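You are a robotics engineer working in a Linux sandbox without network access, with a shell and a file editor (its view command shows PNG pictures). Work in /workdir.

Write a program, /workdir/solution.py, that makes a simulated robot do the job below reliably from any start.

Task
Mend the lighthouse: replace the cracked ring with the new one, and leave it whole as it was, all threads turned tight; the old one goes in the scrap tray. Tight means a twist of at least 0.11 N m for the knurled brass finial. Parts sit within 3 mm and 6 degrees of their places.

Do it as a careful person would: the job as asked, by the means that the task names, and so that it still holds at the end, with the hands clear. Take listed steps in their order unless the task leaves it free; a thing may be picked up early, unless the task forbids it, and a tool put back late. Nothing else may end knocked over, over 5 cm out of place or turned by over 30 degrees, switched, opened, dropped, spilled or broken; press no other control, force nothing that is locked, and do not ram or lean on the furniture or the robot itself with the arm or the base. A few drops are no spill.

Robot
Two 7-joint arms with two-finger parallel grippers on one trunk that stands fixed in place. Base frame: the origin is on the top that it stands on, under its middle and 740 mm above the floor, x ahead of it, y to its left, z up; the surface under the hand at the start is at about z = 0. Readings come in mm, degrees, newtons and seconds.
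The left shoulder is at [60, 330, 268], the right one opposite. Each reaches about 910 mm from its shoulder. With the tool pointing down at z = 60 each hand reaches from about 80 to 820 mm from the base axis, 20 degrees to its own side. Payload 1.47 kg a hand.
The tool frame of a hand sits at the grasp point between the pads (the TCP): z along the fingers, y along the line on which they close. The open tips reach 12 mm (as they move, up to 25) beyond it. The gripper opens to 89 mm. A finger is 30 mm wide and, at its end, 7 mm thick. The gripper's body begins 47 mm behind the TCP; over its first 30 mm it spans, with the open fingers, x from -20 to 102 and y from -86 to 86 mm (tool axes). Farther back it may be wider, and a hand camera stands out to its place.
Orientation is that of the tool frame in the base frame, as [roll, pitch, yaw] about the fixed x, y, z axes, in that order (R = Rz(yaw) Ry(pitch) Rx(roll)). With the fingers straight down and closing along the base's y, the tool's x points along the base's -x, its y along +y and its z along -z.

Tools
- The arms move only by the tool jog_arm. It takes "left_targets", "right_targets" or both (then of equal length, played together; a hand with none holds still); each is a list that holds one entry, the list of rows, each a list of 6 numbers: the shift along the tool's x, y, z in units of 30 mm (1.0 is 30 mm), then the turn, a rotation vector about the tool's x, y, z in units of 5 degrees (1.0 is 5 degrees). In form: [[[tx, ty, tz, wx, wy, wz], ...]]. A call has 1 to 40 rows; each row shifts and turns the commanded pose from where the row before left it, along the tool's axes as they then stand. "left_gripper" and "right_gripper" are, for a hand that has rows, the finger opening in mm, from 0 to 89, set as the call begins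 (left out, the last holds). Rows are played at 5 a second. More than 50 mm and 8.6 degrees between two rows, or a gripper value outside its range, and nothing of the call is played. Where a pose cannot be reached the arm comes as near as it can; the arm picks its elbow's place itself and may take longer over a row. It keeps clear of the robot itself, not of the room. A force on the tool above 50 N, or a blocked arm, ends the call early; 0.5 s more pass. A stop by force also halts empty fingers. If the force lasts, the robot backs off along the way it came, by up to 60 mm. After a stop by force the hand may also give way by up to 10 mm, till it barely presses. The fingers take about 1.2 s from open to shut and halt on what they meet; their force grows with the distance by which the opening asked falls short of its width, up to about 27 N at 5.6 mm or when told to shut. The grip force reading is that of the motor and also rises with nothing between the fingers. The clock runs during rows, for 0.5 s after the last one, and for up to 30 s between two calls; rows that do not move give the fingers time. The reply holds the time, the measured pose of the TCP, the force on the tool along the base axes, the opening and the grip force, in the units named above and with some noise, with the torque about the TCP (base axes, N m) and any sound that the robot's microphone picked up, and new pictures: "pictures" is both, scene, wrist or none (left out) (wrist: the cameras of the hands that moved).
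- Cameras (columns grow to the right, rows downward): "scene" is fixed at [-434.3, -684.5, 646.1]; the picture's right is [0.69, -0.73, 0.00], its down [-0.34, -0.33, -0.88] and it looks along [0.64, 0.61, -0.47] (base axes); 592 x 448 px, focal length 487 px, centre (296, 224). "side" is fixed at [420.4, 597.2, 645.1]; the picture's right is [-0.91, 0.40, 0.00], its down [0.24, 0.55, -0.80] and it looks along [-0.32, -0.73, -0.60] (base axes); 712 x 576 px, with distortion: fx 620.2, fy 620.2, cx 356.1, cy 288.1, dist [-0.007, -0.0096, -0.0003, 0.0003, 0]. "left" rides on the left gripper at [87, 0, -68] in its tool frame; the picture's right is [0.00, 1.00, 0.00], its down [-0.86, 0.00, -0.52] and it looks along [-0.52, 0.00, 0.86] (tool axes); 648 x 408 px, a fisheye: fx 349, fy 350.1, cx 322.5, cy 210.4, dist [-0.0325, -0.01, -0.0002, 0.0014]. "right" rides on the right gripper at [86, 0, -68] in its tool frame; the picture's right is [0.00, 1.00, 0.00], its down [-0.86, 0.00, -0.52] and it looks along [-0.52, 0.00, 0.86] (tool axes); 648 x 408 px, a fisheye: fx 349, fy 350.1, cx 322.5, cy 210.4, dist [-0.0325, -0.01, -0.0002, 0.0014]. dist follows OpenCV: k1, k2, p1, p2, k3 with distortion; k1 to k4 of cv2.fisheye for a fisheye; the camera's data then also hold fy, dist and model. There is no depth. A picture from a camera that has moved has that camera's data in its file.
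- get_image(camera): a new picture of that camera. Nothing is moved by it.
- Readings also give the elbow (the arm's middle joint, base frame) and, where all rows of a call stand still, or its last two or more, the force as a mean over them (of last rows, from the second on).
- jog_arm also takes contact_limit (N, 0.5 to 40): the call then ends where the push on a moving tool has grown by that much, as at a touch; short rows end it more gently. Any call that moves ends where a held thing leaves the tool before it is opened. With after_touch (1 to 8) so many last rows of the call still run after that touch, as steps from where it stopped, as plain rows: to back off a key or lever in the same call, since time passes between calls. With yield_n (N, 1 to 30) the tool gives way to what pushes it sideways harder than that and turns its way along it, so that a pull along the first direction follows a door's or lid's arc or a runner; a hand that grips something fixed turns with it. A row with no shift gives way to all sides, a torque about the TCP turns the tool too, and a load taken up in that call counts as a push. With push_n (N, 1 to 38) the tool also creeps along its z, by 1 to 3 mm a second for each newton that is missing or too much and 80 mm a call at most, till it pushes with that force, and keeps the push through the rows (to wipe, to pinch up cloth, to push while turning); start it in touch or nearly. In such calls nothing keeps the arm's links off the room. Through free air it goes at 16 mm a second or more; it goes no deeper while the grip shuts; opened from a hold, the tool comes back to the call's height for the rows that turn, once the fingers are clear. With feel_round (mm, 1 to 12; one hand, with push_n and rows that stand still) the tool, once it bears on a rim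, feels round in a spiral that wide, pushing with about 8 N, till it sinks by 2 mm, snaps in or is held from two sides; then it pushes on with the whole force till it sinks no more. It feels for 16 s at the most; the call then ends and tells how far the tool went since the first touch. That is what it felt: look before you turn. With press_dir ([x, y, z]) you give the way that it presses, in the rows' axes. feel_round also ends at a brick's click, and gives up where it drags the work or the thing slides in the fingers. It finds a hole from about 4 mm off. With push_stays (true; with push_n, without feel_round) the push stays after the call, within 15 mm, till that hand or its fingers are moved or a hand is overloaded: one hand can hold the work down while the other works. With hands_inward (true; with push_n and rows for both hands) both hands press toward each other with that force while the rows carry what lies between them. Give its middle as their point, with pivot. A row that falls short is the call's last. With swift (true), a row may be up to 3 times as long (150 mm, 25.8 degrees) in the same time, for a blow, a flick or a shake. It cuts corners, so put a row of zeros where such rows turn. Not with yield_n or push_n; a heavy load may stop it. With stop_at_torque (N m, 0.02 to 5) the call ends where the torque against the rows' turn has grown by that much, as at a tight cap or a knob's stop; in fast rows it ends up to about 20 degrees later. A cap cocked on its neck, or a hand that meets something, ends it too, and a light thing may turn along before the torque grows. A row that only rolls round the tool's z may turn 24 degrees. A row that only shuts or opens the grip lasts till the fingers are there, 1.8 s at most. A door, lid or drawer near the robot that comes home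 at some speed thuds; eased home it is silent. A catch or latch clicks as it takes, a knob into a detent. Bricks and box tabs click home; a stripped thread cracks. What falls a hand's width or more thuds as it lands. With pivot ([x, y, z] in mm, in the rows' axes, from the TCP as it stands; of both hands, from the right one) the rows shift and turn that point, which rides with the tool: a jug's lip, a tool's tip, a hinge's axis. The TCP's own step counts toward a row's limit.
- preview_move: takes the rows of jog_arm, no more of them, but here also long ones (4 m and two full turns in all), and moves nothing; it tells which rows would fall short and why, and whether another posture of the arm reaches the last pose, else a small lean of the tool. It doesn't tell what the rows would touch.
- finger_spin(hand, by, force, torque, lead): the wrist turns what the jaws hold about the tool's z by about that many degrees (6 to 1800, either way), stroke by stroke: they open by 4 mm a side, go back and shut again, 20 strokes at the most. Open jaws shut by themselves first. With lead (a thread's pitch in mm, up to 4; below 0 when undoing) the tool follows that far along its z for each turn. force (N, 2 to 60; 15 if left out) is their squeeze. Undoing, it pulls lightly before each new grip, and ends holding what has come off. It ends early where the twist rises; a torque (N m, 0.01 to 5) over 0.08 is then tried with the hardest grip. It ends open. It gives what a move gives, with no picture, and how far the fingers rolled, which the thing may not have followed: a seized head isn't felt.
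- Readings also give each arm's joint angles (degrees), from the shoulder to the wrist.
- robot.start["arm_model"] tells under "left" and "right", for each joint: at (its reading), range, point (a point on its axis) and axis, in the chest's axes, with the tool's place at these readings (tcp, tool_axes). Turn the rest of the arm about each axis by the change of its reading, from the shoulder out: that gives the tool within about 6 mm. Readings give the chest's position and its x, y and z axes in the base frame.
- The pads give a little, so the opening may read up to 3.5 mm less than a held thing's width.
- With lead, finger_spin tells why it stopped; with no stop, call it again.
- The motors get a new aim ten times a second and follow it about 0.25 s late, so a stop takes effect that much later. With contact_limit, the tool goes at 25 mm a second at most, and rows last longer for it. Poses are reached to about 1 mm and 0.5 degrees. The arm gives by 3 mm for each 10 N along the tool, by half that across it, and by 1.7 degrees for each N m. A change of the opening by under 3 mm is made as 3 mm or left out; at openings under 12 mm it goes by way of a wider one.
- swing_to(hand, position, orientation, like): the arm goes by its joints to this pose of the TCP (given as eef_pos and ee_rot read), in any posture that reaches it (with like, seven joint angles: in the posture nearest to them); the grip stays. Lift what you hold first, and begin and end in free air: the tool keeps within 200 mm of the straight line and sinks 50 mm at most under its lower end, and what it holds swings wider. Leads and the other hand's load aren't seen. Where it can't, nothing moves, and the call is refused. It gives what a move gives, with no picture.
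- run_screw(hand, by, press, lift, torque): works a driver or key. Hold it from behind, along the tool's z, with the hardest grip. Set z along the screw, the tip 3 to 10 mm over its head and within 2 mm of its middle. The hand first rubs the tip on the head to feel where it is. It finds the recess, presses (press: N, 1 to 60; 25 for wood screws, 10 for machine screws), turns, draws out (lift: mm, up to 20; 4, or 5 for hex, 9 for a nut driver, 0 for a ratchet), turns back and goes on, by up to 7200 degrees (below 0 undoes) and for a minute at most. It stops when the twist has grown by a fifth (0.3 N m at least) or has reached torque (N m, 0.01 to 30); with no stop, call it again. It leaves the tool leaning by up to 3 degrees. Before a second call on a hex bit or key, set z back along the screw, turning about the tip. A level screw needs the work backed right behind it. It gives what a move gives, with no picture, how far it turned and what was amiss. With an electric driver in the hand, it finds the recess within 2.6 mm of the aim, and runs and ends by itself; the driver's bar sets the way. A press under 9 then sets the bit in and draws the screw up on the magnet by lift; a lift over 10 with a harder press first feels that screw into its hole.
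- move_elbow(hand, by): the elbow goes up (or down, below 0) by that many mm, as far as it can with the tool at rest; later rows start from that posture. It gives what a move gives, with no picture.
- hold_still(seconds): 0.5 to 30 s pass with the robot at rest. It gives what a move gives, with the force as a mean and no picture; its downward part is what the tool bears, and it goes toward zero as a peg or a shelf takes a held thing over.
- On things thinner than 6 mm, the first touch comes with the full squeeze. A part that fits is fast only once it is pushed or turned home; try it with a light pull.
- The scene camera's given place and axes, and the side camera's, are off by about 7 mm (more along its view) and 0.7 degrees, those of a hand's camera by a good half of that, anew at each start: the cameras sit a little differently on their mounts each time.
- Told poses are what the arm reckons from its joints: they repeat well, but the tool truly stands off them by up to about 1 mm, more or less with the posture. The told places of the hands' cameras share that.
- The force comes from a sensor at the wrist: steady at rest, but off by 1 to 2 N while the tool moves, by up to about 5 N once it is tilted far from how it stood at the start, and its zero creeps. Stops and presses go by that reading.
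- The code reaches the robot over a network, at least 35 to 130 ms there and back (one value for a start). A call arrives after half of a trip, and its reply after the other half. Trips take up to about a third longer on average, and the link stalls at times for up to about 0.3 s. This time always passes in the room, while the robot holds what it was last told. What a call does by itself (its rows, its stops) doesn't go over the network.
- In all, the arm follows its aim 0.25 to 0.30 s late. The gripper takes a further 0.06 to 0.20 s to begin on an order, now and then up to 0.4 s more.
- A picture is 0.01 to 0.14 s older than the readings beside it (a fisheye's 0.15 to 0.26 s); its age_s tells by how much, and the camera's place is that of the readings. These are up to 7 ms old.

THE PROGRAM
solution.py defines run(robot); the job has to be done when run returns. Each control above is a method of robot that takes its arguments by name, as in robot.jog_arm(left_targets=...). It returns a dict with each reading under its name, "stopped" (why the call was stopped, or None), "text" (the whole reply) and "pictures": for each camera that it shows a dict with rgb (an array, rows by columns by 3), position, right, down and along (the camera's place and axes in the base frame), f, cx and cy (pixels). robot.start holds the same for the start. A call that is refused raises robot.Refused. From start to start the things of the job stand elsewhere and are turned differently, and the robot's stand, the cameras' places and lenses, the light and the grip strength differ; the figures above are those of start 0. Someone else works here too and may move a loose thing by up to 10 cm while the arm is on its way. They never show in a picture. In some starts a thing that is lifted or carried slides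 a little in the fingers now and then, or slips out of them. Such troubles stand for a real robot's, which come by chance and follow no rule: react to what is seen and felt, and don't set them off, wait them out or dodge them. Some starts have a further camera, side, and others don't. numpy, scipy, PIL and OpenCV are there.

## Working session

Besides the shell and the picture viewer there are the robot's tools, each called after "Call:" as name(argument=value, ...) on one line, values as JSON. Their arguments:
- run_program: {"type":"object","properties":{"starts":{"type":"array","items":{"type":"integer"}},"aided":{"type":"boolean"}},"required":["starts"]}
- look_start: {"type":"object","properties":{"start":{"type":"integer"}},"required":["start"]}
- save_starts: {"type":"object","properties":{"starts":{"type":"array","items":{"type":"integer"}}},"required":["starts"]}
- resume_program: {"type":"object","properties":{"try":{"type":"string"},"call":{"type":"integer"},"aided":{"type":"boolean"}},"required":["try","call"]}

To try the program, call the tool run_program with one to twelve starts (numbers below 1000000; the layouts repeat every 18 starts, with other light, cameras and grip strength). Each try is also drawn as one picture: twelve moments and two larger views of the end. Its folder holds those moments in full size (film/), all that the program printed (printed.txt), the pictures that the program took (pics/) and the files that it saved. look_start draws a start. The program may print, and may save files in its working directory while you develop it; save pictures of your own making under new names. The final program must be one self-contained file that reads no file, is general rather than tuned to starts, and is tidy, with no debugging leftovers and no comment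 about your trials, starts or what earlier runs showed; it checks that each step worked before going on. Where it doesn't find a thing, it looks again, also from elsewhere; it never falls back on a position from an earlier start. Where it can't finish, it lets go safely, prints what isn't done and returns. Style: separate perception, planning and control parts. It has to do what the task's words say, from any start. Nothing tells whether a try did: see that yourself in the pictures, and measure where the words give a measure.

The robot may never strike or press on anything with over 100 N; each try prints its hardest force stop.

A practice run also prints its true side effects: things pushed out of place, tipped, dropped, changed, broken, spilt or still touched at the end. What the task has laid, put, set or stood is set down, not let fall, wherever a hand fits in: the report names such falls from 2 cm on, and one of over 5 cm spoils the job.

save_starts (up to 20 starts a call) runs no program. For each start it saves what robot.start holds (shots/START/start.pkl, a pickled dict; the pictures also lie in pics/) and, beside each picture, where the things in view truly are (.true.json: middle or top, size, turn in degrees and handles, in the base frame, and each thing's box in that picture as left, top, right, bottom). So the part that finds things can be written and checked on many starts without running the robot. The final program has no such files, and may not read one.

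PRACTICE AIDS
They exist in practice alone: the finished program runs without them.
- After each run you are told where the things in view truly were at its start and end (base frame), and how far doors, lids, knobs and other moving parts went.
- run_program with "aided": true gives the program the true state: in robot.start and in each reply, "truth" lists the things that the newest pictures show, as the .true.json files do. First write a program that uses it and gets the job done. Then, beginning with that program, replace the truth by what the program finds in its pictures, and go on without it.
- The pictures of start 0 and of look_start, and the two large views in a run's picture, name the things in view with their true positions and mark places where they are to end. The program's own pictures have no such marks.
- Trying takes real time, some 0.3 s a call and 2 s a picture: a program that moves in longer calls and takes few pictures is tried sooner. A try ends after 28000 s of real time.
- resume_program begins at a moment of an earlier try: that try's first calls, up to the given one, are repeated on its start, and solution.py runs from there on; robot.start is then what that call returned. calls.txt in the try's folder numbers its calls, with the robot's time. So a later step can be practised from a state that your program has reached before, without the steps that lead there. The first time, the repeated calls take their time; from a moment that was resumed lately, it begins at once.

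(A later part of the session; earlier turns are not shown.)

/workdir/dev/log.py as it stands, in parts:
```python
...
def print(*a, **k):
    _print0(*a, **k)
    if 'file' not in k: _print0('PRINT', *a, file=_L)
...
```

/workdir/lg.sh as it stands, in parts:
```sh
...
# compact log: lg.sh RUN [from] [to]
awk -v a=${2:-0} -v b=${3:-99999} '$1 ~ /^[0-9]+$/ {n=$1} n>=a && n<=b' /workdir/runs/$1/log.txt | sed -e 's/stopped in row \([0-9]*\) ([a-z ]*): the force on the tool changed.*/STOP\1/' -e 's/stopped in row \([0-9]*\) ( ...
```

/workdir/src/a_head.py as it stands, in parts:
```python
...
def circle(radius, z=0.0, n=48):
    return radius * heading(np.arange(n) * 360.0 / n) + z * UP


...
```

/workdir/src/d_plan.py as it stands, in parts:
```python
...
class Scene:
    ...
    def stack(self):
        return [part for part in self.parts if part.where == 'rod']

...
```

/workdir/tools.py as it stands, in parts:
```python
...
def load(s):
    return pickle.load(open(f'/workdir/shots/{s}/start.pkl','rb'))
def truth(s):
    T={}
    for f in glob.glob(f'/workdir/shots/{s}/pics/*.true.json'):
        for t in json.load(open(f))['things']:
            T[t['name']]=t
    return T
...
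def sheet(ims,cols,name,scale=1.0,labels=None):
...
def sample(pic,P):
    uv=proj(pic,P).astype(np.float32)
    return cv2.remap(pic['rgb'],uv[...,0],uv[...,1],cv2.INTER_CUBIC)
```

```bash
cd /workdir && grep -v "^left\|^lef" runs/024_start6/printed.txt | cut -c1-120
```

```text
home [10.4, -27.1, -8.0, 123.1, -3.5, 83.9, 3.7] [-84. -23. 553.] 
(0, 450, 345, 0) [10.4, -5.4, -9.9, 103.8, -0.8, 81.8, 0.7] [ 25.  -5. 565.] 
(0, 450, 345, 90) [13.5, -5.6, -12.6, 103.7, -1.6, 81.8, -88.5] [ 24.  -6. 565.] 
(0, 450, 345, 135) [15.1, -5.8, -14.2, 103.9, -1.3, 81.6, -133.9] [ 24.  -7. 565.] 
(0, 450, 345, 0) [8.4, -5.7, -7.9, 103.9, -0.7, 81.6, 0.8] [ 24.  -4. 565.] 
(0, 450, 345, -90) [4.2, -5.5, -3.8, 103.8, -0.4, 81.8, 90.1] [ 24.  -2. 565.] 
(0, 450, 345, -135) [2.0, -5.6, -2.0, 103.9, -0.2, 81.7, 135.0] [ 24.  -1. 565.] 
(0, 450, 345, 0) [6.7, -5.6, -6.2, 104.0, -0.8, 81.5, 0.8] [ 24.  -3. 565.] 
(0, 450, 200, 0) [6.2, -2.2, -6.3, 124.2, 0.0, 58.0, 0.1] [ 41.  -1. 563.] 
(0, 450, 200, 90) [7.3, -2.0, -7.1, 123.9, -0.4, 58.0, -89.7] [ 42.  -1. 563.] 
(0, 450, 200, 135) [7.7, -1.8, -7.5, 123.8, -0.7, 58.2, -134.5] [ 43.  -1. 563.] 
(0, 450, 200, 0) [5.0, -2.1, -5.1, 124.1, 0.2, 57.7, 0.0] [ 42.  -1. 563.] 
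(0, 450, 200, -90) [3.2, -1.7, -3.3, 123.8, -0.1, 58.2, 89.9] [ 44.  -1. 562.] 
(0, 450, 200, -135) [2.4, -1.9, -2.5, 123.8, 0.0, 58.1, 134.8] [ 43.  -1. 563.] 
(0, 450, 200, 0) [4.1, -2.0, -3.9, 124.0, -0.4, 57.9, 0.5] [ 42.  -1. 563.] 
(0, 450, 50, 0) [9.0, 14.0, -8.9, 132.7, 3.6, 33.7, -2.9] [121.  11. 540.] 
(0, 450, 50, 90) [-4.2, 13.7, 4.1, 132.9, -1.4, 33.4, -88.7] [120.  -5. 540.] 
(0, 450, 50, 135) [-10.7, 14.0, 10.6, 132.8, -4.6, 33.5, -131.8] [121. -13. 540.] 
(0, 450, 50, 0) [7.3, 13.8, -7.1, 132.9, 3.1, 33.2, -2.2] [120.   9. 540.] 
(0, 450, 50, -90) [23.0, 14.9, -22.6, 132.7, 10.5, 33.8, 82.1] [121.  29. 539.] 
(0, 450, 50, -135) [30.2, 16.0, -29.6, 132.3, 13.2, 34.7, 125.8] [121.  40. 537.] 
(0, 450, 50, 0) [8.9, 13.9, -8.7, 132.8, 4.1, 33.4, -3.0] [121.  11. 540.] 
(0, 340, 345, 0) [8.6, -27.2, -6.6, 123.4, -2.9, 83.6, 3.0] [-86. -19. 553.] 
(0, 340, 345, 90) [28.0, -29.2, -20.8, 122.9, -10.2, 84.8, -79.5] [-80. -63. 548.] 
(0, 340, 345, 135) [37.5, -31.2, -27.7, 122.6, -14.0, 85.7, -120.5] [-74. -88. 543.] 
(0, 340, 345, 0) [9.2, -26.9, -7.1, 123.2, -3.1, 83.6, 3.1] [-84. -20. 553.] 
(0, 340, 345, -90) [-9.0, -26.7, 7.0, 122.9, 2.9, 83.9, 86.8] [-83.  20. 553.] 
(0, 340, 345, -135) [-16.6, -27.6, 12.5, 123.2, 5.9, 83.8, 128.9] [-84.  37. 551.] 
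(0, 340, 345, 0) [9.1, -27.0, -7.0, 123.3, -3.1, 83.5, 3.2] [-85. -20. 553.] 
(0, 340, 200, 0) [8.3, -24.0, -7.7, 144.8, -3.6, 59.0, 3.1] [-70. -17. 557.] 
(0, 340, 200, 90) [25.5, -26.0, -23.5, 144.6, -11.7, 59.8, -79.9] [-68. -55. 553.] 
(0, 340, 200, 135) [33.6, -27.3, -31.0, 144.1, -15.5, 60.9, -121.6] [-64. -75. 549.] 
(0, 340, 200, 0) [8.2, -23.7, -7.8, 144.7, -3.4, 58.8, 2.7] [-68. -17. 557.] 
(0, 340, 200, -90) [-5.8, -23.5, 5.4, 144.3, 2.4, 59.3, 87.8] [-68.  12. 558.] 
(0, 340, 200, -135) [-13.8, -24.3, 12.9, 144.7, 6.1, 59.0, 130.0] [-69.  29. 556.] 
(0, 340, 200, 0) [8.3, -23.9, -7.7, 144.8, -3.9, 58.9, 3.3] [-69. -17. 557.] 
(0, 340, 50, 0) [9.0, -3.4, -9.3, 155.7, -0.6, 27.6, 0.4] [ 35.  -3. 564.] 
(0, 340, 50, 90) [12.5, -3.1, -12.6, 155.3, -1.8, 27.9, -88.7] [ 37.  -4. 563.] 
(0, 340, 50, 135) [14.3, -3.5, -14.5, 155.5, -1.7, 28.0, -133.7] [ 35.  -5. 564.] 
(0, 340, 50, 0) [7.1, -3.4, -7.2, 155.5, -0.7, 28.0, 0.8] [ 35.  -2. 564.] 
(0, 340, 50, -90) [2.6, -3.2, -2.6, 155.4, -0.5, 27.9, 90.1] [ 36.  -1. 564.] 
(0, 340, 50, -135) [0.4, -3.2, -0.4, 155.4, 0.0, 27.8, 135.1] [ 36.  -0. 564.] 
(0, 340, 50, 0) [5.7, -3.3, -5.8, 155.6, -1.2, 27.6, 1.0] [ 35.  -2. 564.] 
(0, 260, 345, 0) [8.5, -43.0, -5.6, 133.4, -3.6, 89.2, 4.5] [-159.  -29.  518.] 
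(0, 260, 345, 90) [35.1, -46.6, -21.2, 132.3, -15.3, 92.8, -70.4] [-136. -119.  505.] 
(0, 260, 345, 135) [49.0, -52.2, -28.1, 132.3, -22.2, 95.5, -106.7] [-115. -170.  484.] 
(0, 260, 345, 0) [8.2, -42.4, -5.2, 133.2, -3.5, 89.4, 4.6] [-157.  -28.  520.] 
(0, 260, 345, -90) [-17.0, -43.5, 10.5, 133.0, 7.4, 90.2, 80.5] [-154.   57.  516.] 
(0, 260, 345, -135) [-30.5, -46.1, 18.8, 133.0, 13.3, 91.5, 118.3] [-144.  104.  507.] 
(0, 260, 345, 0) [8.3, -43.0, -5.3, 133.5, -3.6, 89.2, 4.5] [-159.  -28.  518.] 
(0, 260, 200, 0) [8.3, -42.9, -7.5, 157.3, -5.7, 65.6, 5.2] [-159.  -30.  518.] 
(0, 260, 200, 90) [29.8, -47.2, -26.1, 156.3, -20.1, 69.0, -71.1] [-147. -111.  502.] 
(0, 260, 200, 135) [39.8, -51.6, -34.2, 155.7, -27.4, 72.5, -109.4] [-137. -152.  484.] 
(0, 260, 200, 0) [7.5, -42.9, -6.8, 157.2, -4.9, 65.7, 4.4] [-159.  -27.  518.] 
(0, 260, 200, -90) [-13.1, -43.2, 11.7, 156.9, 8.7, 66.1, 82.0] [-157.   47.  517.] 
(0, 260, 200, -135) [-23.8, -45.8, 21.2, 156.9, 16.1, 67.6, 120.3] [-153.   88.  507.] 
(0, 260, 200, 0) [8.5, -43.0, -7.6, 157.2, -5.8, 65.7, 5.1] [-159.  -31.  518.] 
(0, 260, 50, 0) [8.1, -19.3, -10.0, 170.7, -7.0, 28.6, 5.2] [-46. -16. 562.] 
(0, 260, 50, 90) [22.1, -21.0, -27.6, 170.6, -19.6, 29.4, -76.7] [-48. -46. 558.] 
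(0, 260, 50, 135) [29.5, -22.0, -36.8, 169.8, -25.6, 30.8, -117.8] [-46. -62. 555.] 
(0, 260, 50, 0) [6.9, -19.0, -8.7, 170.8, -5.6, 28.1, 3.5] [-45. -13. 562.] 
(0, 260, 50, -90) [-6.1, -19.5, 7.6, 170.8, 4.9, 28.5, 86.9] [-48.  12. 562.] 
(0, 260, 50, -135) [-13.6, -19.6, 16.8, 170.7, 11.7, 28.6, 126.9] [-46.  27. 561.] 
(0, 260, 50, 0) [7.3, -19.4, -9.1, 171.0, -6.5, 28.3, 4.5] [-47. -14. 562.] 
(0, 200, 345, 0) [7.8, -54.9, -4.1, 138.8, -3.4, 95.9, 5.2] [-207.  -32.  479.] 
(0, 200, 345, 90) [39.6, -60.1, -19.3, 137.7, -16.7, 100.6, -63.8] [-166. -159.  457.] 
(0, 200, 345, 135) [55.4, -66.1, -24.5, 137.1, -23.1, 105.4, -96.3] [-123. -217.  431.] 
(0, 200, 345, 0) [7.7, -54.8, -3.8, 138.8, -3.3, 96.2, 4.8] [-207.  -32.  480.] 
(0, 200, 345, -90) [-23.2, -56.6, 11.8, 138.5, 9.9, 97.3, 74.7] [-195.   95.  472.] 
(0, 200, 345, -135) [-39.2, -60.1, 19.0, 138.0, 16.5, 100.3, 108.6] [-167.  158.  457.] 
(0, 200, 345, 0) [8.1, -54.9, -4.3, 138.6, -3.4, 96.2, 5.4] [-207.  -33.  480.] 
(0, 200, 200, 0) [6.8, -60.4, -5.6, 164.9, -5.0, 75.3, 5.0] [-227.  -32.  458.] 
(0, 200, 200, 90) [30.7, -65.7, -24.8, 163.7, -22.7, 80.6, -66.0] [-201. -145.  432.] 
(0, 200, 200, 135) [42.8, -71.5, -32.8, 162.7, -30.8, 86.1, -101.6] [-174. -200.  403.] 
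(0, 200, 200, 0) [6.8, -59.8, -5.4, 164.6, -5.1, 75.4, 5.5] [-225.  -32.  461.] 
(0, 200, 200, -90) [-16.8, -61.5, 14.2, 164.4, 12.6, 76.7, 76.8] [-219.   80.  453.] 
(0, 200, 200, -135) [-29.1, -65.2, 23.5, 163.8, 21.6, 80.0, 112.7] [-205.  138.  435.] 
(0, 200, 200, 0) [7.0, -60.2, -5.9, 164.8, -5.3, 75.3, 5.2] [-226.  -33.  459.] 
(0, 200, 50, 0) [18.3, -39.7, -30.8, 181.0, -31.4, 38.9, 19.0] [-136.  -74.  522.] 
(0, 200, 50, 90) [30.4, -46.1, -49.4, 179.5, -48.9, 46.3, -60.2] [-142. -129.  496.] 
(0, 200, 50, 135) [36.8, -50.4, -56.6, 178.3, -55.5, 51.5, -99.9] [-140. -159.  477.] 
(0, 200, 50, 0) [18.0, -39.6, -30.2, 181.0, -30.5, 38.9, 18.5] [-136.  -72.  523.] 
(0, 200, 50, -90) [18.6, -40.2, -31.9, 181.1, -32.5, 39.1, 109.3] [-138.  -76.  521.] 
(0, 200, 50, -135) [18.2, -39.9, -31.2, 181.1, -31.8, 38.8, 154.0] [-137.  -74.  522.] 
(0, 200, 50, 0) [35.7, -50.3, -56.2, 178.7, -55.6, 50.8, 34.8] [-142. -156.  478.] 
(-30, 450, 345, 0) [58.1, -41.4, -44.8, 132.1, -43.8, 55.0, 32.1] [ -56. -160.  512.] 
(-30, 450, 345, 45) [74.6, -58.3, -58.5, 124.7, -38.4, 64.6, -16.6] [ -19. -238.  446.] 
(-30, 450, 345, 90) [95.1, -64.8, -66.3, 103.4, -32.6, 89.5, -58.5] [  71. -251.  412.] 
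(-30, 450, 345, 130) [116.4, -64.3, -71.6, 80.0, -34.1, 115.5, -92.0] [ 159. -208.  410.] 
(-30, 450, 345, 45) [75.0, -57.6, -58.7, 124.1, -37.7, 64.9, -16.7] [ -17. -236.  448.] 
(-30, 450, 345, 0) [56.1, -41.2, -43.6, 132.8, -42.8, 53.9, 31.5] [ -61. -157.  514.] 
(-30, 450, 345, -45) [45.8, -23.3, -28.8, 124.5, -41.3, 66.4, 76.2] [-33. -70. 555.] 
(-30, 450, 345, -90) [43.1, -2.6, -27.1, 103.5, -30.0, 88.3, 109.8] [ 41.   5. 563.] 
(-30, 450, 345, -130) [36.7, 15.4, -31.4, 81.8, -13.4, 106.2, 133.7] [113.  51. 539.] 
(-30, 450, 345, -45) [46.3, -22.8, -29.2, 123.8, -41.0, 67.0, 75.8] [-31. -69. 556.] 
(-30, 450, 345, 0) [56.4, -41.1, -44.0, 132.7, -43.0, 53.8, 31.7] [ -60. -157.  514.] 
(-30, 450, 200, 0) [55.3, -29.6, -57.9, 148.0, -54.9, 26.9, 39.5] [ -32. -124.  537.] 
(-30, 450, 200, 45) [72.9, -54.7, -76.5, 140.2, -47.2, 42.2, -18.8] [ -19. -237.  447.] 
(-30, 450, 200, 90) [89.6, -67.8, -80.7, 120.3, -39.3, 71.8, -64.1] [  50. -268.  387.] 
(-30, 450, 200, 130) [108.4, -69.7, -83.5, 99.7, -39.0, 97.7, -97.5] [ 136. -242.  375.] 
(-30, 450, 200, 45) [72.5, -54.5, -76.2, 140.7, -47.7, 41.8, -18.3] [ -21. -236.  448.] 
(-30, 450, 200, 0) [54.6, -28.7, -57.3, 147.9, -53.3, 26.3, 38.6] [ -31. -120.  539.] 
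(-30, 450, 200, -45) [47.0, -14.9, -37.4, 140.1, -50.7, 44.4, 89.1] [ -1. -47. 562.] 
(-30, 450, 200, -90) [46.1, 3.7, -33.4, 120.8, -29.7, 66.7, 117.2] [ 64.  25. 558.] 
(-30, 450, 200, -130) [43.9, 19.1, -38.7, 102.9, -9.2, 83.7, 137.3] [120.  70. 532.] 
(-30, 450, 200, -45) [48.5, -15.1, -38.9, 140.0, -50.9, 44.6, 89.3] [  0. -49. 562.] 
(-30, 450, 200, 0) [54.0, -28.5, -56.8, 148.0, -53.1, 26.1, 38.7] [ -32. -118.  539.] 
(-30, 450, 50, 0) [12.2, 12.3, -16.0, 155.3, -15.3, -17.7, 13.5] [112.  10. 544.] 
(-30, 450, 50, 45) [-26.6, 27.5, 5.4, 122.4, -123.6, -30.1, 62.9] [165. -77. 504.] 
(-30, 450, 50, 90) [-19.0, 44.8, 0.9, 92.6, -146.4, -57.4, 49.8] [231. -78. 439.] 
(-30, 450, 50, 130) [-9.9, 60.7, -1.0, 64.4, -160.5, -79.6, 31.5] [277. -49. 366.] 
(-30, 450, 50, 45) [-22.0, 27.1, -0.4, 124.0, -118.0, -31.7, 58.0] [167. -68. 505.] 
(-30, 450, 50, 0) [14.1, 12.5, -19.5, 154.7, -21.8, -17.4, 18.4] [113.  10. 543.] 
(-30, 450, 50, -45) [82.8, 37.1, -65.1, 145.9, 40.2, 7.4, 31.9] [ 71. 187. 488.] 
(-30, 450, 50, -90) [83.8, 60.0, -74.1, 127.3, 39.4, 47.4, 75.5] [ 78. 254. 402.] 
(-30, 450, 50, -130) [69.3, 66.4, -74.6, 107.9, 39.9, 76.4, 107.5] [144. 238. 373.] 
(-30, 450, 50, -45) [82.3, 36.9, -64.2, 146.1, 41.3, 6.4, 30.8] [ 73. 186. 488.] 
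(-30, 450, 50, 0) [10.0, 12.2, -13.6, 155.3, -14.6, -17.5, 12.5] [112.   7. 544.] 
(-30, 340, 345, 0) [-4.1, -52.0, 2.8, 149.4, 4.1, 52.8, -3.3] [-198.   17.  490.] 
(-30, 340, 345, 45) [16.5, -47.0, -22.6, 142.3, 5.8, 61.4, -49.4] [-168.  -71.  503.] 
(-30, 340, 345, 90) [38.3, -35.1, -43.6, 124.6, 6.9, 82.4, -90.5] [ -86. -114.  530.] 
(-30, 340, 345, 130) [58.9, -21.2, -60.6, 108.2, 5.3, 101.2, -126.7] [ -3. -94. 551.] 
(-30, 340, 345, 45) [16.4, -47.2, -22.8, 142.4, 6.1, 61.5, -49.5] [-169.  -71.  503.] 
(-30, 340, 345, 0) [-4.1, -52.0, 2.9, 149.6, 3.9, 52.7, -3.3] [-198.   17.  490.] 
(-30, 340, 345, -45) [-24.9, -50.1, 28.3, 142.4, 1.4, 61.1, 43.1] [-167.  105.  491.] 
(-30, 340, 345, -90) [-49.5, -42.6, 49.4, 124.7, 1.2, 81.8, 82.4] [-82. 158. 507.] 
(-30, 340, 345, -130) [-74.1, -35.6, 66.2, 108.2, 4.9, 101.1, 114.0] [  4. 161. 519.] 
(-30, 340, 345, -45) [-24.6, -49.7, 28.3, 142.1, 0.7, 61.6, 43.9] [-166.  103.  493.] 
(-30, 340, 345, 0) [-2.7, -52.1, 1.9, 149.7, 2.9, 52.5, -2.5] [-199.   11.  489.] 
(-30, 340, 200, 0) [-1.7, -46.0, 2.3, 171.0, 3.9, 25.0, -2.8] [-174.    7.  509.] 
(-30, 340, 200, 45) [20.0, -43.0, -33.1, 162.5, 3.0, 36.7, -56.0] [-148.  -84.  512.] 
(-30, 340, 200, 90) [43.8, -33.6, -56.3, 143.5, 2.6, 60.4, -97.9] [ -69. -127.  528.] 
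(-30, 340, 200, 130) [70.6, -22.5, -76.6, 127.0, 0.5, 79.6, -131.1] [  15. -112.  543.] 
(-30, 340, 200, 45) [19.0, -42.8, -32.1, 162.5, 4.8, 36.9, -57.9] [-148.  -81.  513.] 
(-30, 340, 200, 0) [-2.8, -45.8, 3.9, 170.7, 5.5, 25.4, -3.6] [-173.   12.  510.] 
(-30, 340, 200, -45) [-25.4, -45.8, 39.3, 162.6, 5.6, 36.6, 50.0] [-150.  108.  501.] 
(-30, 340, 200, -90) [-51.2, -40.2, 62.3, 142.9, 5.6, 61.1, 90.8] [-71. 162. 508.] 
(-30, 340, 200, -130) [-76.5, -37.5, 78.2, 127.2, 11.8, 80.5, 118.9] [ 10. 177. 507.] 
(-30, 340, 200, -45) [-24.8, -45.3, 38.4, 162.2, 4.2, 37.3, 51.0] [-149.  105.  503.] 
(-30, 340, 200, 0) [-1.9, -45.9, 2.8, 171.3, 3.4, 24.4, -2.3] [-174.    8.  510.] 
(-30, 340, 50, 0) [8.3, -1.0, -9.0, 176.6, -1.4, -25.7, 0.7] [ 48.  -1. 562.] 
(-30, 340, 50, 45) [-10.4, 14.3, -22.3, 151.5, -100.9, -34.9, 28.9] [114. -41. 540.] 
(-30, 340, 50, 90) [-6.4, 30.9, -21.6, 123.7, -131.5, -54.3, 24.8] [189. -41. 494.] 
(-30, 340, 50, 130) [-0.8, 41.6, -18.4, 104.1, -149.4, -66.5, 12.3] [232. -20. 454.] 
(-30, 340, 50, 45) [-9.4, 14.5, -23.3, 151.4, -100.9, -35.2, 29.2] [115. -40. 540.] 
(-30, 340, 50, 0) [9.3, -0.4, -10.0, 176.7, -1.2, -26.7, 0.1] [ 51.  -1. 561.] 
(-30, 340, 50, -45) [27.8, 13.6, 4.8, 150.6, 104.7, -31.2, -31.3] [104.  60. 541.] 
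(-30, 340, 50, -90) [19.1, 29.9, 7.2, 122.3, 138.6, -50.6, -31.0] [179.  69. 496.] 
(-30, 340, 50, -130) [9.9, 40.1, 5.6, 103.7, 157.6, -63.5, -20.2] [224.  44. 459.] 
(-30, 340, 50, -45) [26.7, 14.2, 6.0, 150.3, 104.6, -31.8, -31.5] [107.  60. 539.] 
(-30, 340, 50, 0) [8.7, -0.9, -9.0, 176.7, -0.2, -26.1, -0.2] [ 48.  -1. 562.] 
(-30, 260, 200, 0) [69.8, -54.9, -31.1, 162.2, 122.7, -58.3, -106.4] [ -48. -210.  473.] 
(-30, 260, 200, 45) [80.4, -81.7, -48.4, 153.9, 123.2, -70.3, -163.0] [  -9. -287.  345.] 
no (-30, 260, 200, 90)
no (-30, 260, 200, 130)
(-30, 260, 200, 45) [80.4, -81.6, -48.4, 153.9, 123.1, -70.2, -163.0] [  -9. -287.  345.] 
(-30, 260, 200, 0) [69.8, -54.3, -31.3, 162.1, 122.6, -58.2, -106.5] [ -47. -208.  475.] 
(-30, 260, 200, -45) [65.2, -23.9, -24.0, 152.0, 132.2, -59.2, -62.9] [-12. -77. 555.] 
(-30, 260, 200, -90) [58.6, -0.1, -30.2, 132.6, 151.1, -65.9, -45.3] [ 46.  24. 561.] 
(-30, 260, 200, -130) [51.5, 14.5, -40.1, 118.8, 170.3, -73.8, -35.0] [ 96.  67. 542.] 
(-30, 260, 200, -45) [66.2, -23.7, -24.8, 151.8, 132.1, -59.6, -62.9] [-10. -77. 556.] 
(-30, 260, 200, 0) [70.4, -55.0, -31.7, 162.1, 122.2, -58.5, -106.1] [ -46. -211.  473.] 
(-30, 260, 50, 0) [-18.8, -20.2, 38.9, 170.9, 147.0, 3.7, -125.2] [-49.  51. 557.] 
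the right arm fell short t: 480.3
(-30, 260, 50, 45) [38.3, -26.1, -35.8, 174.1, 107.6, -1.6, -135.2] [-52. -80. 550.] 
no (-30, 260, 50, 90)
no (-30, 260, 50, 130)
(-30, 260, 50, 45) [67.6, -53.1, -74.3, 166.1, 107.2, -28.3, -167.7] [ -39. -228.  455.] 
(-30, 260, 50, 0) [-7.9, -16.6, 14.8, 167.6, 169.5, 1.4, -161.5] [-33.  18. 563.] 
no (-30, 260, 50, -45)
no (-30, 260, 50, -90)
no (-30, 260, 50, -130)
no (-30, 260, 50, -45)
(-30, 260, 50, 0) [-7.0, -16.6, 14.0, 167.7, 168.5, 1.4, -161.1] [-33.  17. 563.] 
(-30, 200, 200, 0) [32.0, -56.8, -6.9, 164.1, 154.3, -47.7, -140.0] [-181. -120.  472.] 
(-30, 200, 200, 45) [69.1, -84.7, -38.9, 161.3, 134.4, -69.8, -167.3] [ -72. -281.  336.] 
no (-30, 200, 200, 90)
no (-30, 200, 200, 130)
(-30, 200, 200, 45) [68.9, -84.4, -38.5, 161.3, 134.6, -69.7, -166.8] [ -73. -280.  338.] 
(-30, 200, 200, 0) [51.6, -59.9, -12.3, 166.5, 141.8, -55.7, -119.5] [-133. -186.  459.] 
(-30, 200, 200, -45) [32.9, -31.4, 9.9, 157.5, 149.5, -55.7, -75.4] [-96. -51. 545.] 
(-30, 200, 200, -90) [21.3, -10.2, 12.4, 143.3, 155.1, -65.9, -42.7] [ -5.  10. 565.] 
(-30, 200, 200, -130) [13.7, 1.8, 6.3, 132.0, 164.7, -73.5, -22.0] [ 59.  20. 559.] 
(-30, 200, 200, -45) [33.3, -31.4, 9.9, 157.8, 149.2, -55.7, -75.1] [-96. -52. 545.] 
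(-30, 200, 200, 0) [51.1, -60.3, -12.1, 166.7, 142.1, -55.4, -119.7] [-135. -185.  458.] 
no (-30, 200, 50, 0)
no (-30, 200, 50, 45)
no (-30, 200, 50, 90)
no (-30, 200, 50, 130)
no (-30, 200, 50, 45)
no (-30, 200, 50, 0)
(-30, 200, 50, -45) [56.9, -0.2, 5.2, 175.0, 115.1, -32.0, -9.2] [ 24.  46. 561.] 
(-30, 200, 50, -90) [41.9, 14.9, -2.1, 149.9, 144.8, -40.9, -18.4] [ 95.  83. 538.] 
(-30, 200, 50, -130) [29.1, 23.6, -9.0, 135.1, 165.9, -49.3, -17.8] [148.  73. 516.] 
(-30, 200, 50, -45) [55.9, 0.5, 6.4, 174.9, 114.3, -31.8, -8.4] [ 26.  49. 561.] 
no (-30, 200, 50, 0)
```

```bash
cd /workdir && for s in 10 2; do echo == $s; grep "travel\|STEP\|PRINT\|go_in" runs/023_start$s/log.txt | sed -e 's/ F \[[^]]*\] T [-0-9.]* op [0-9.]* [0-9.]*//' | cut -c1-170 | head -62; done
```

```text
== 10
STEP 0 survey after call 0
10 18.3 l go<travel [290.1, 264.1, 345.6] [-180.0, -0.1, -16.0] J7 -8.6 
STEP 1 bring finial table after call 12
15 21.6 l go<travel [288.5, 274.8, 309.5] [179.9, 0.2, -13.6] J7 -8.0 
18 26.3 l go<travel [289.8, 274.3, 200.9] [179.7, -0.1, -103.3] J7 -81.4 
21 33.5 l go<travel [290.1, 274.2, 200.4] [179.7, 0.0, 76.3] J7 67.2 
24 38.3 l go<travel [289.4, 274.8, 200.7] [179.9, 0.0, -13.6] J7 -7.2 
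27 43.5 l go<travel [289.5, 275.4, 197.0] [179.8, 0.1, -103.4] J7 -81.5 
30 47.3 l feel<go_in [289.5, 274.9, 164.8] [-179.8, 0.4, -103.4] J7 -81.1 
69 163.9 l go<travel [470.4, 215.2, 133.9] [-180.0, -0.5, -15.7] J7 -0.4 
72 170.3 l feel<go_in [469.7, 215.9, 33.5] [-180.0, 0.3, -15.7] J7 5.9 
STEP 2 bring roof table after call 78
80 180.6 l go<travel [289.9, 275.7, 195.3] [-179.8, 0.1, -13.7] J7 -9.0 
83 185.2 l feel<go_in [289.9, 276.1, 141.5] [179.8, -0.1, -13.2] J7 -8.9 
91 201.5 l go<travel [388.6, 115.2, 129.7] [-180.0, 0.1, -33.1] J7 -3.3 
95 209.1 l feel<go_in [389.2, 116.1, 35.9] [179.9, -1.0, -33.1] J7 5.2 
STEP 3 bring lantern table after call 101
103 219.4 l go<travel [289.0, 275.1, 209.4] [-179.7, 0.0, -13.3] J7 -7.7 
106 225.3 l feel<go_in [289.4, 275.5, 128.6] [179.6, 0.1, -13.3] J7 -8.2 
111 236.5 l go<travel [208.6, -4.5, 145.2] [-180.0, 0.1, -65.8] J7 -10.6 
114 242.9 l feel<go_in [208.5, -4.5, 47.1] [-180.0, -0.2, -66.2] J7 2.0 
STEP 4 bring gallery table after call 120
122 254.1 l go<travel [289.5, 276.1, 193.2] [179.7, 0.2, -13.1] J7 -7.9 
125 260.1 l feel<go_in [288.9, 276.3, 107.1] [-180.0, -0.2, -13.1] J7 -8.4 
131 272.3 l go<travel [449.0, 316.0, 129.3] [-179.9, 0.4, -2.3] J7 -1.4 
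135 279.9 l feel<go_in [451.6, 316.1, 32.6] [179.9, -0.3, -1.8] J7 2.1 
STEP 5 bring cracked ring tray after call 141
143 290.0 l go<travel [323.6, 268.1, 185.3] [179.6, 0.1, -13.1] J7 -7.1 
148 295.2 l go<travel [285.1, 268.7, 199.4] [179.8, -30.1, 56.6] J7 66.2 
151 303.8 l feel<go_in [284.7, 268.2, 82.8] [-179.8, -30.2, 56.9] J7 133.4 
157 316.9 l go<travel [270.8, 243.2, 199.3] [-179.7, -29.8, 22.3] J7 96.5 stopped in row 7 (left hand): the arm was blocked (upper arm on someth
PRINT Trying again: the left arm was stopped on its way.
160 320.8 l go<travel [14.4, 135.8, 124.3] [-179.7, -30.3, 14.1] J7 142.5 
164 328.5 l feel<go_in [61.7, 153.7, 41.8] [179.6, -29.8, 14.5] J7 147.9 
STEP 6 bring new ring rod after call 170
172 339.6 l go<travel [270.5, 109.7, 130.4] [179.9, -0.1, -46.3] J7 27.6 
177 345.0 l go<travel [192.8, 107.1, 120.8] [-179.7, -30.1, 33.9] J7 134.6 
180 351.8 l feel<go_in [237.5, 136.8, 29.3] [179.8, -30.0, 34.6] J7 145.6 
187 366.5 l go<travel [291.5, 279.3, 217.6] [179.8, -30.5, -105.8] J7 -50.1 stopped in row 33 (left hand): the arm was blocked (upper arm on somet
PRINT Trying again: the left arm was stopped on its way.
189 368.9 l go<travel [290.7, 276.4, 217.0] [179.8, -30.6, -103.0] J7 -46.7 stopped in row 2 (left hand): the arm was blocked (upper arm on someth
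PRINT Trying again: the left arm was stopped on its way.
191 370.2 l go<travel [291.6, 282.5, 202.6] [179.8, -30.3, -104.8] J7 -51.2 stopped in row 3 (left hand): the arm was blocked (upper arm on someth
PRINT Trying again: the left arm was stopped on its way.
193 372.5 l go<travel [291.1, 277.6, 203.5] [-179.9, -31.0, -104.9] J7 -49.2 stopped in row 2 (left hand): the arm was blocked (upper arm on someth
PRINT Trying again: the left arm was stopped on its way.
195 374.0 l go<travel [291.2, 284.5, 199.6] [180.0, -30.3, -104.9] J7 -51.1 
PRINT Trying again: the left arm was stopped on its way.
202 380.9 l go<travel [291.5, 284.0, 200.0] [-179.9, -29.8, -105.1] J7 -51.4 
PRINT Trying again: the left arm was stopped on its way.
209 389.4 l go<travel [291.0, 280.2, 199.6] [179.9, -30.4, -105.5] J7 -49.6 stopped in row 3 (left hand): the arm was blocked (upper arm on someth
PRINT Trying again: the left arm was stopped on its way.
211 390.7 l go<travel [291.2, 278.1, 200.1] [179.9, -30.5, -102.2] J7 -48.1 stopped in row 2 (left hand): the arm was blocked (upper arm on someth
PRINT Trying again: the left arm was stopped on its way.
PRINT Giving up: a step failed too often.
213 393.5 l go<travel [295.6, 275.4, 201.1] [-179.9, -30.9, -101.1] J7 -45.1 stopped in row 2 (left hand): the arm was blocked; the commanded pose 
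PRINT Trying again: the left arm was stopped on its way.
215 396.1 l go<travel [306.0, 267.0, 198.8] [-180.0, -31.6, -95.6] J7 -40.2 stopped in row 3 (left hand): the arm was blocked (upper arm on someth
PRINT Trying again: the left arm was stopped on its way.
217 398.8 l go<travel [310.6, 250.4, 195.3] [179.8, -31.7, -89.3] J7 -33.2 stopped in row 3 (left hand): the arm was blocked (upper arm on someth
PRINT Trying again: the left arm was stopped on its way.
219 401.4 l go<travel [353.1, 118.6, 142.3] [-179.3, -29.6, -105.8] J7 -34.6 stopped in row 8 (left hand): the arm was blocked (forearm on somethin
== 2
STEP 0 survey after call 0
10 18.8 l go<travel [224.4, 138.4, 345.1] [-180.0, 0.2, -49.4] J7 -23.6 
STEP 1 bring finial table after call 12
15 22.0 l go<travel [214.6, 137.9, 310.5] [180.0, -0.2, -51.4] J7 -25.3 
18 26.7 l go<travel [214.5, 137.8, 200.0] [179.9, -0.1, -141.1] J7 -98.9 
21 33.9 l go<travel [214.6, 137.7, 200.2] [-180.0, -0.2, 39.2] J7 50.7 
24 38.8 l go<travel [214.7, 138.2, 199.6] [179.8, 0.1, -51.4] J7 -24.6 
27 44.0 l go<travel [214.2, 137.6, 197.9] [-179.8, -0.1, -141.1] J7 -99.3 
31 49.0 l feel<go_in [220.3, 134.5, 164.1] [179.7, 0.0, -141.1] J7 -99.3 
68 161.4 l go<travel [398.2, 75.4, 133.2] [179.9, 0.0, -37.1] J7 -1.7 
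72 169.0 l feel<go_in [399.5, 74.4, 34.5] [179.9, 0.6, -36.6] J7 17.5 
STEP 2 bring roof table after call 78
80 179.1 l go<travel [218.9, 135.8, 194.2] [179.7, -0.2, -51.1] J7 -26.6 
83 183.7 l feel<go_in [218.7, 134.4, 141.1] [-179.8, -0.2, -51.1] J7 -26.8 
90 195.8 l go<travel [279.6, -45.8, 129.6] [-179.9, -0.1, -59.5] J7 4.5 
94 203.3 l feel<go_in [279.5, -46.3, 32.1] [-180.0, 1.0, -59.6] J7 23.6 
STEP 3 bring lantern table after call 100
102 213.6 l go<travel [218.6, 133.7, 209.1] [-179.9, -0.2, -51.2] J7 -26.9 
105 219.4 l feel<go_in [218.3, 134.0, 129.9] [-179.9, 0.0, -50.7] J7 -27.1 
111 230.8 l go<travel [418.7, 193.7, 142.4] [179.9, 0.0, -40.9] J7 -27.6 
114 237.2 l feel<go_in [418.5, 194.3, 46.0] [179.8, 0.1, -40.5] J7 -14.9 
STEP 4 bring gallery table after call 120
122 247.7 l go<travel [218.7, 135.1, 194.7] [-179.9, 0.2, -51.1] J7 -26.1 
125 253.7 l feel<go_in [219.8, 134.0, 106.0] [180.0, -0.1, -51.1] J7 -27.1 
132 267.6 l go<travel [179.1, -26.3, 129.5] [179.9, -0.1, -51.5] J7 -5.7 
135 274.1 l feel<go_in [179.4, -26.1, 31.4] [179.9, -0.1, -51.5] J7 -8.8 
STEP 5 bring cracked ring tray after call 141
143 284.2 l go<travel [240.4, 107.0, 184.6] [179.9, -0.1, -51.0] J7 -25.1 
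148 288.9 l go<travel [232.6, 108.3, 188.3] [-179.7, -14.1, -16.3] J7 6.9 stopped in row 7 (left hand): the arm was blocked (forearm on somethin
PRINT Trying again: the left arm was stopped on its way.
151 292.4 l go<travel [213.5, 128.6, 199.4] [-179.9, -29.8, 48.9] J7 69.5 
154 299.6 l feel<go_in [212.2, 127.0, 82.4] [-180.0, -30.3, 49.0] J7 74.8 
161 313.8 l go<travel [211.5, 61.3, 199.7] [-179.6, -30.4, 4.1] J7 38.9 stopped in row 9 (left hand): the arm was blocked (forearm on somethin
PRINT Trying again: the left arm was stopped on its way.
163 315.0 l go<travel [212.2, 61.1, 202.0] [-179.7, -30.4, 4.2] J7 39.7 stopped in row 1 (left hand): the arm was blocked; the commanded pose 
PRINT Trying again: the left arm was stopped on its way.
165 316.1 l go<travel [215.6, 59.4, 201.2] [180.0, -30.7, 3.2] J7 38.5 stopped in row 2 (left hand): the arm was blocked (upper arm on someth
PRINT Trying again: the left arm was stopped on its way.
167 317.3 l go<travel [218.7, 57.9, 201.5] [-179.6, -31.1, 1.3] J7 36.7 stopped in row 2 (left hand): the arm was blocked; the commanded pose 
PRINT Trying again: the left arm was stopped on its way.
169 318.5 l go<travel [222.2, 57.6, 202.1] [-179.9, -31.5, 0.2] J7 35.3 stopped in row 2 (left hand): the arm was blocked; the commanded pose 
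PRINT Trying again: the left arm was stopped on its way.
171 319.7 l go<travel [222.7, 58.1, 202.5] [-179.6, -31.7, 0.1] J7 35.8 stopped in row 1 (left hand): the arm was blocked (upper arm on someth
PRINT Trying again: the left arm was stopped on its way.
173 320.9 l go<travel [226.8, 57.9, 202.7] [-179.8, -32.1, -0.7] J7 34.4 stopped in row 2 (left hand): the arm was blocked (upper arm on someth
PRINT Trying again: the left arm was stopped on its way.
PRINT Giving up: a step failed too often.
175 322.2 l go<travel [230.3, 58.3, 202.9] [-179.4, -32.2, -2.7] J7 32.3 stopped in row 2 (left hand): the arm was blocked; the commanded pose 
PRINT Trying again: the left arm was stopped on its way.
177 326.3 l go<travel [470.5, 276.0, 118.9] [179.8, -29.7, 37.8] J7 22.1 
181 333.9 l feel<go_in [512.2, 309.2, 37.7] [-179.6, -30.2, 38.0] J7 11.5 
PRINT Not done: the cracked ring is not in the scrap tray; the new ring is not on the lighthouse; the gallery is not on the lighthouse; the lantern is not on the lighthou
PRINT calls 189 pics 23 real 445
```

```bash
cd /workdir && python3 -c "
from tools import *
ims=[load(s)['pictures']['scene']['rgb'] for s in (2,10,0,6)]
sheet(ims,2,'a',1.1,labels=[2,10,0,6])
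for s in range(18):
    T=truth(s); print(s,{n[:14]:[int(x) for x in t.get('centre',t.get('top'))[:2]]+([t.get('yaw')] if n in('leaflet','scrap tray') else []) for n,t in T.items() if n in ('lighthouse rock','new ring','scrap tray','leaflet','glue bottle','paint pot')})
print(truth(6)['leaflet'])
"
```

```text
0 {'new ring': [93, -13], 'leaflet': [464, -373, -101.0], 'lighthouse roc': [140, -150]}
1 {'new ring': [136, -13], 'leaflet': [508, -251, -99.0], 'glue bottle': [595, 300]}
2 {'new ring': [103, 112], 'leaflet': [378, 495, 50.0], 'lighthouse roc': [219, 134]}
3 {'new ring': [198, 76], 'leaflet': [468, -180, -99.0], 'lighthouse roc': [240, -50], 'scrap tray': [194, 274, -105.0], 'glue bottle': [645, 350]}
4 {'new ring': [293, 54], 'leaflet': [508, -346, -77.0], 'lighthouse roc': [240, -50], 'scrap tray': [154, 159, -113.0]}
5 {'new ring': [246, 26], 'leaflet': [467, -394, -90.0], 'lighthouse roc': [190, -100]}
6 {'new ring': [270, 378], 'leaflet': [467, -3, -78.0], 'scrap tray': [210, 540, -85.0], 'lighthouse roc': [240, 250], 'glue bottle': [645, 650]}
7 {'new ring': [232, 6], 'leaflet': [461, -195, -94.0], 'lighthouse roc': [140, -50]}
8 {'new ring': [184, 237], 'leaflet': [534, -88, -98.0], 'lighthouse roc': [240, 150], 'scrap tray': [175, 476, -85.0]}
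9 {'new ring': [124, 21], 'leaflet': [456, -409, -104.0], 'lighthouse roc': [190, -100], 'scrap tray': [250, 236, -119.0], 'glue bottle': [595, 300]}
10 {'new ring': [244, 142], 'lighthouse roc': [290, 276], 'leaflet': [381, 675, 60.0]}
11 {'new ring': [267, 54], 'leaflet': [471, -277, -99.0], 'lighthouse roc': [240, -50]}
12 {'new ring': [142, 13], 'leaflet': [513, -259, -79.0], 'scrap tray': [288, 227, -96.0], 'lighthouse roc': [190, -100], 'glue bottle': [595, 300]}
13 {'new ring': [106, 68], 'leaflet': [491, -230, -108.0], 'scrap tray': [266, 168, -59.0], 'lighthouse roc': [190, -50]}
14 {'new ring': [126, 61], 'leaflet': [490, -311, -108.0], 'scrap tray': [317, 170, -53.0], 'lighthouse roc': [190, -100], 'glue bottle': [595, 300]}
15 {'new ring': [140, 67], 'leaflet': [524, -293, -94.0], 'scrap tray': [309, 123, -57.0]}
16 {'new ring': [285, 103], 'leaflet': [528, -284, -95.0], 'scrap tray': [142, 134, -81.0], 'lighthouse roc': [240, -50], 'glue bottle': [645, 350]}
17 {'new ring': [244, 77], 'leaflet': [462, -241, -100.0], 'lighthouse roc': [240, -50], 'scrap tray': [220, 241, -97.0]}
{'name': 'leaflet', 'centre': [467.0, -3.0, 133.0], 'size': [420.0, 193.0, 265.0], 'yaw': -78.0, 'tilt': 0, 'foot_top_z': [0.0, 265.0], 'box': [-45, 63, 161, 373]}
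```

View /workdir/v/a.png

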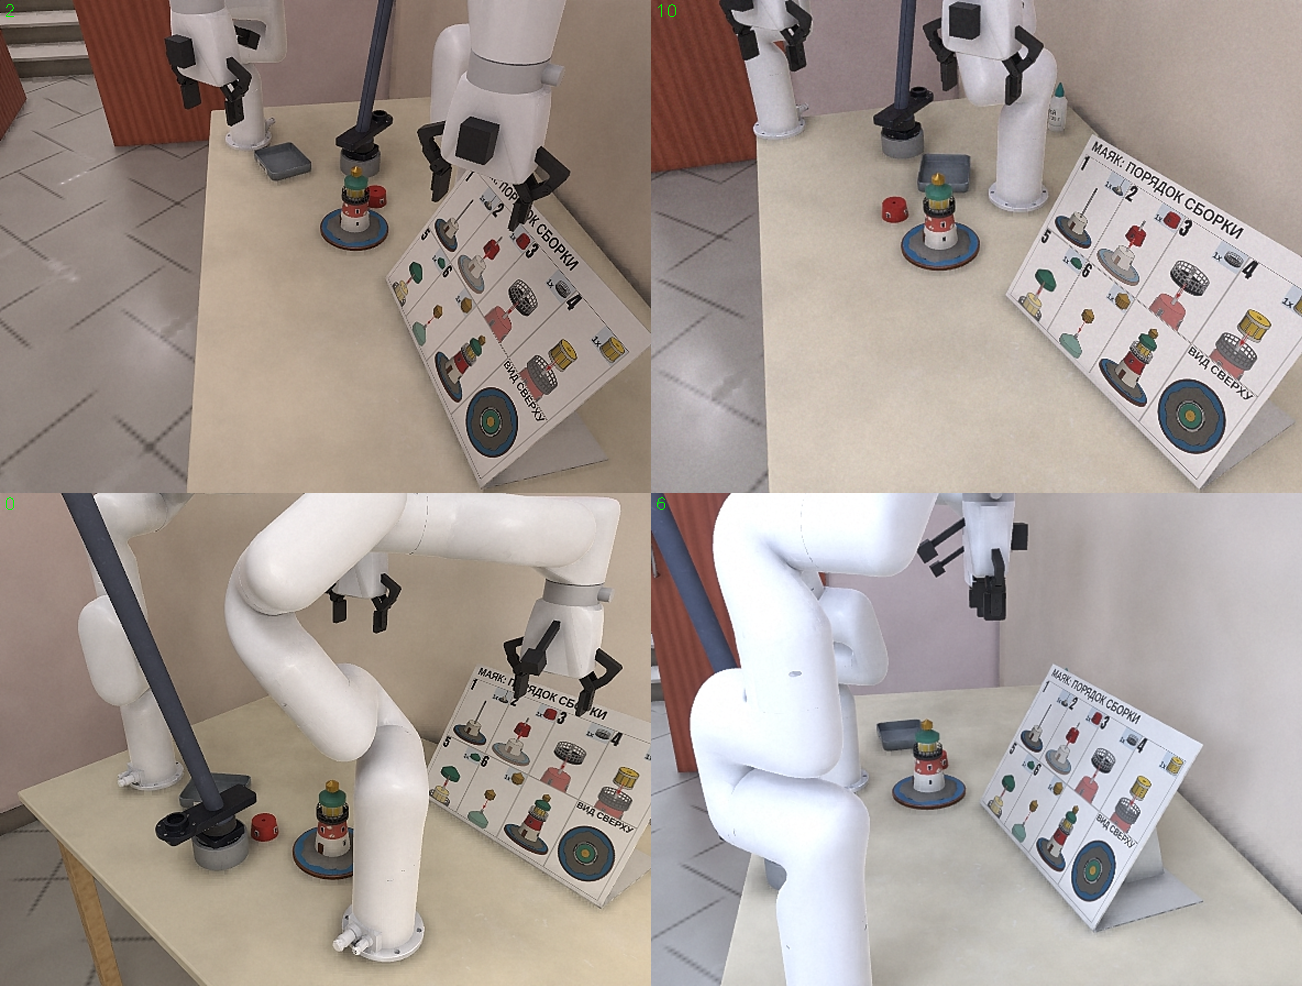

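```bash
cd /workdir && cat > dev/q11.py <<'E'
import sys; sys.path.insert(0,'/workdir')
from tools import *
ims=[]
for s in (2,10):
    p=load(s)['pictures']['scene']
    for k in ('position','right','down','along'): p[k]=np.array(p[k])
    x,y=np.meshgrid(np.arange(700,-600,-2.0),np.arange(900,-500,-2.0),indexing='ij')
    im=sample(p,np.stack([x,y,0*x],-1)).copy()
    for c,r in (((60,330),(0,)),((60,-330),(0,)),((60,330),(100,200,300))):
        for q in r: cv2.circle(im,(int((900-c[1])/2),int((700-c[0])/2)),max(3,q//2),(255,0,0),1)
    ims.append(im)
sheet(ims,2,'a',1.0,labels=[2,10])
E
python3 dev/q11.py; ls runs/024_start6
```

```text
calls.txt
elbow.json
film
film.png
pics
printed.txt
solution.py
```

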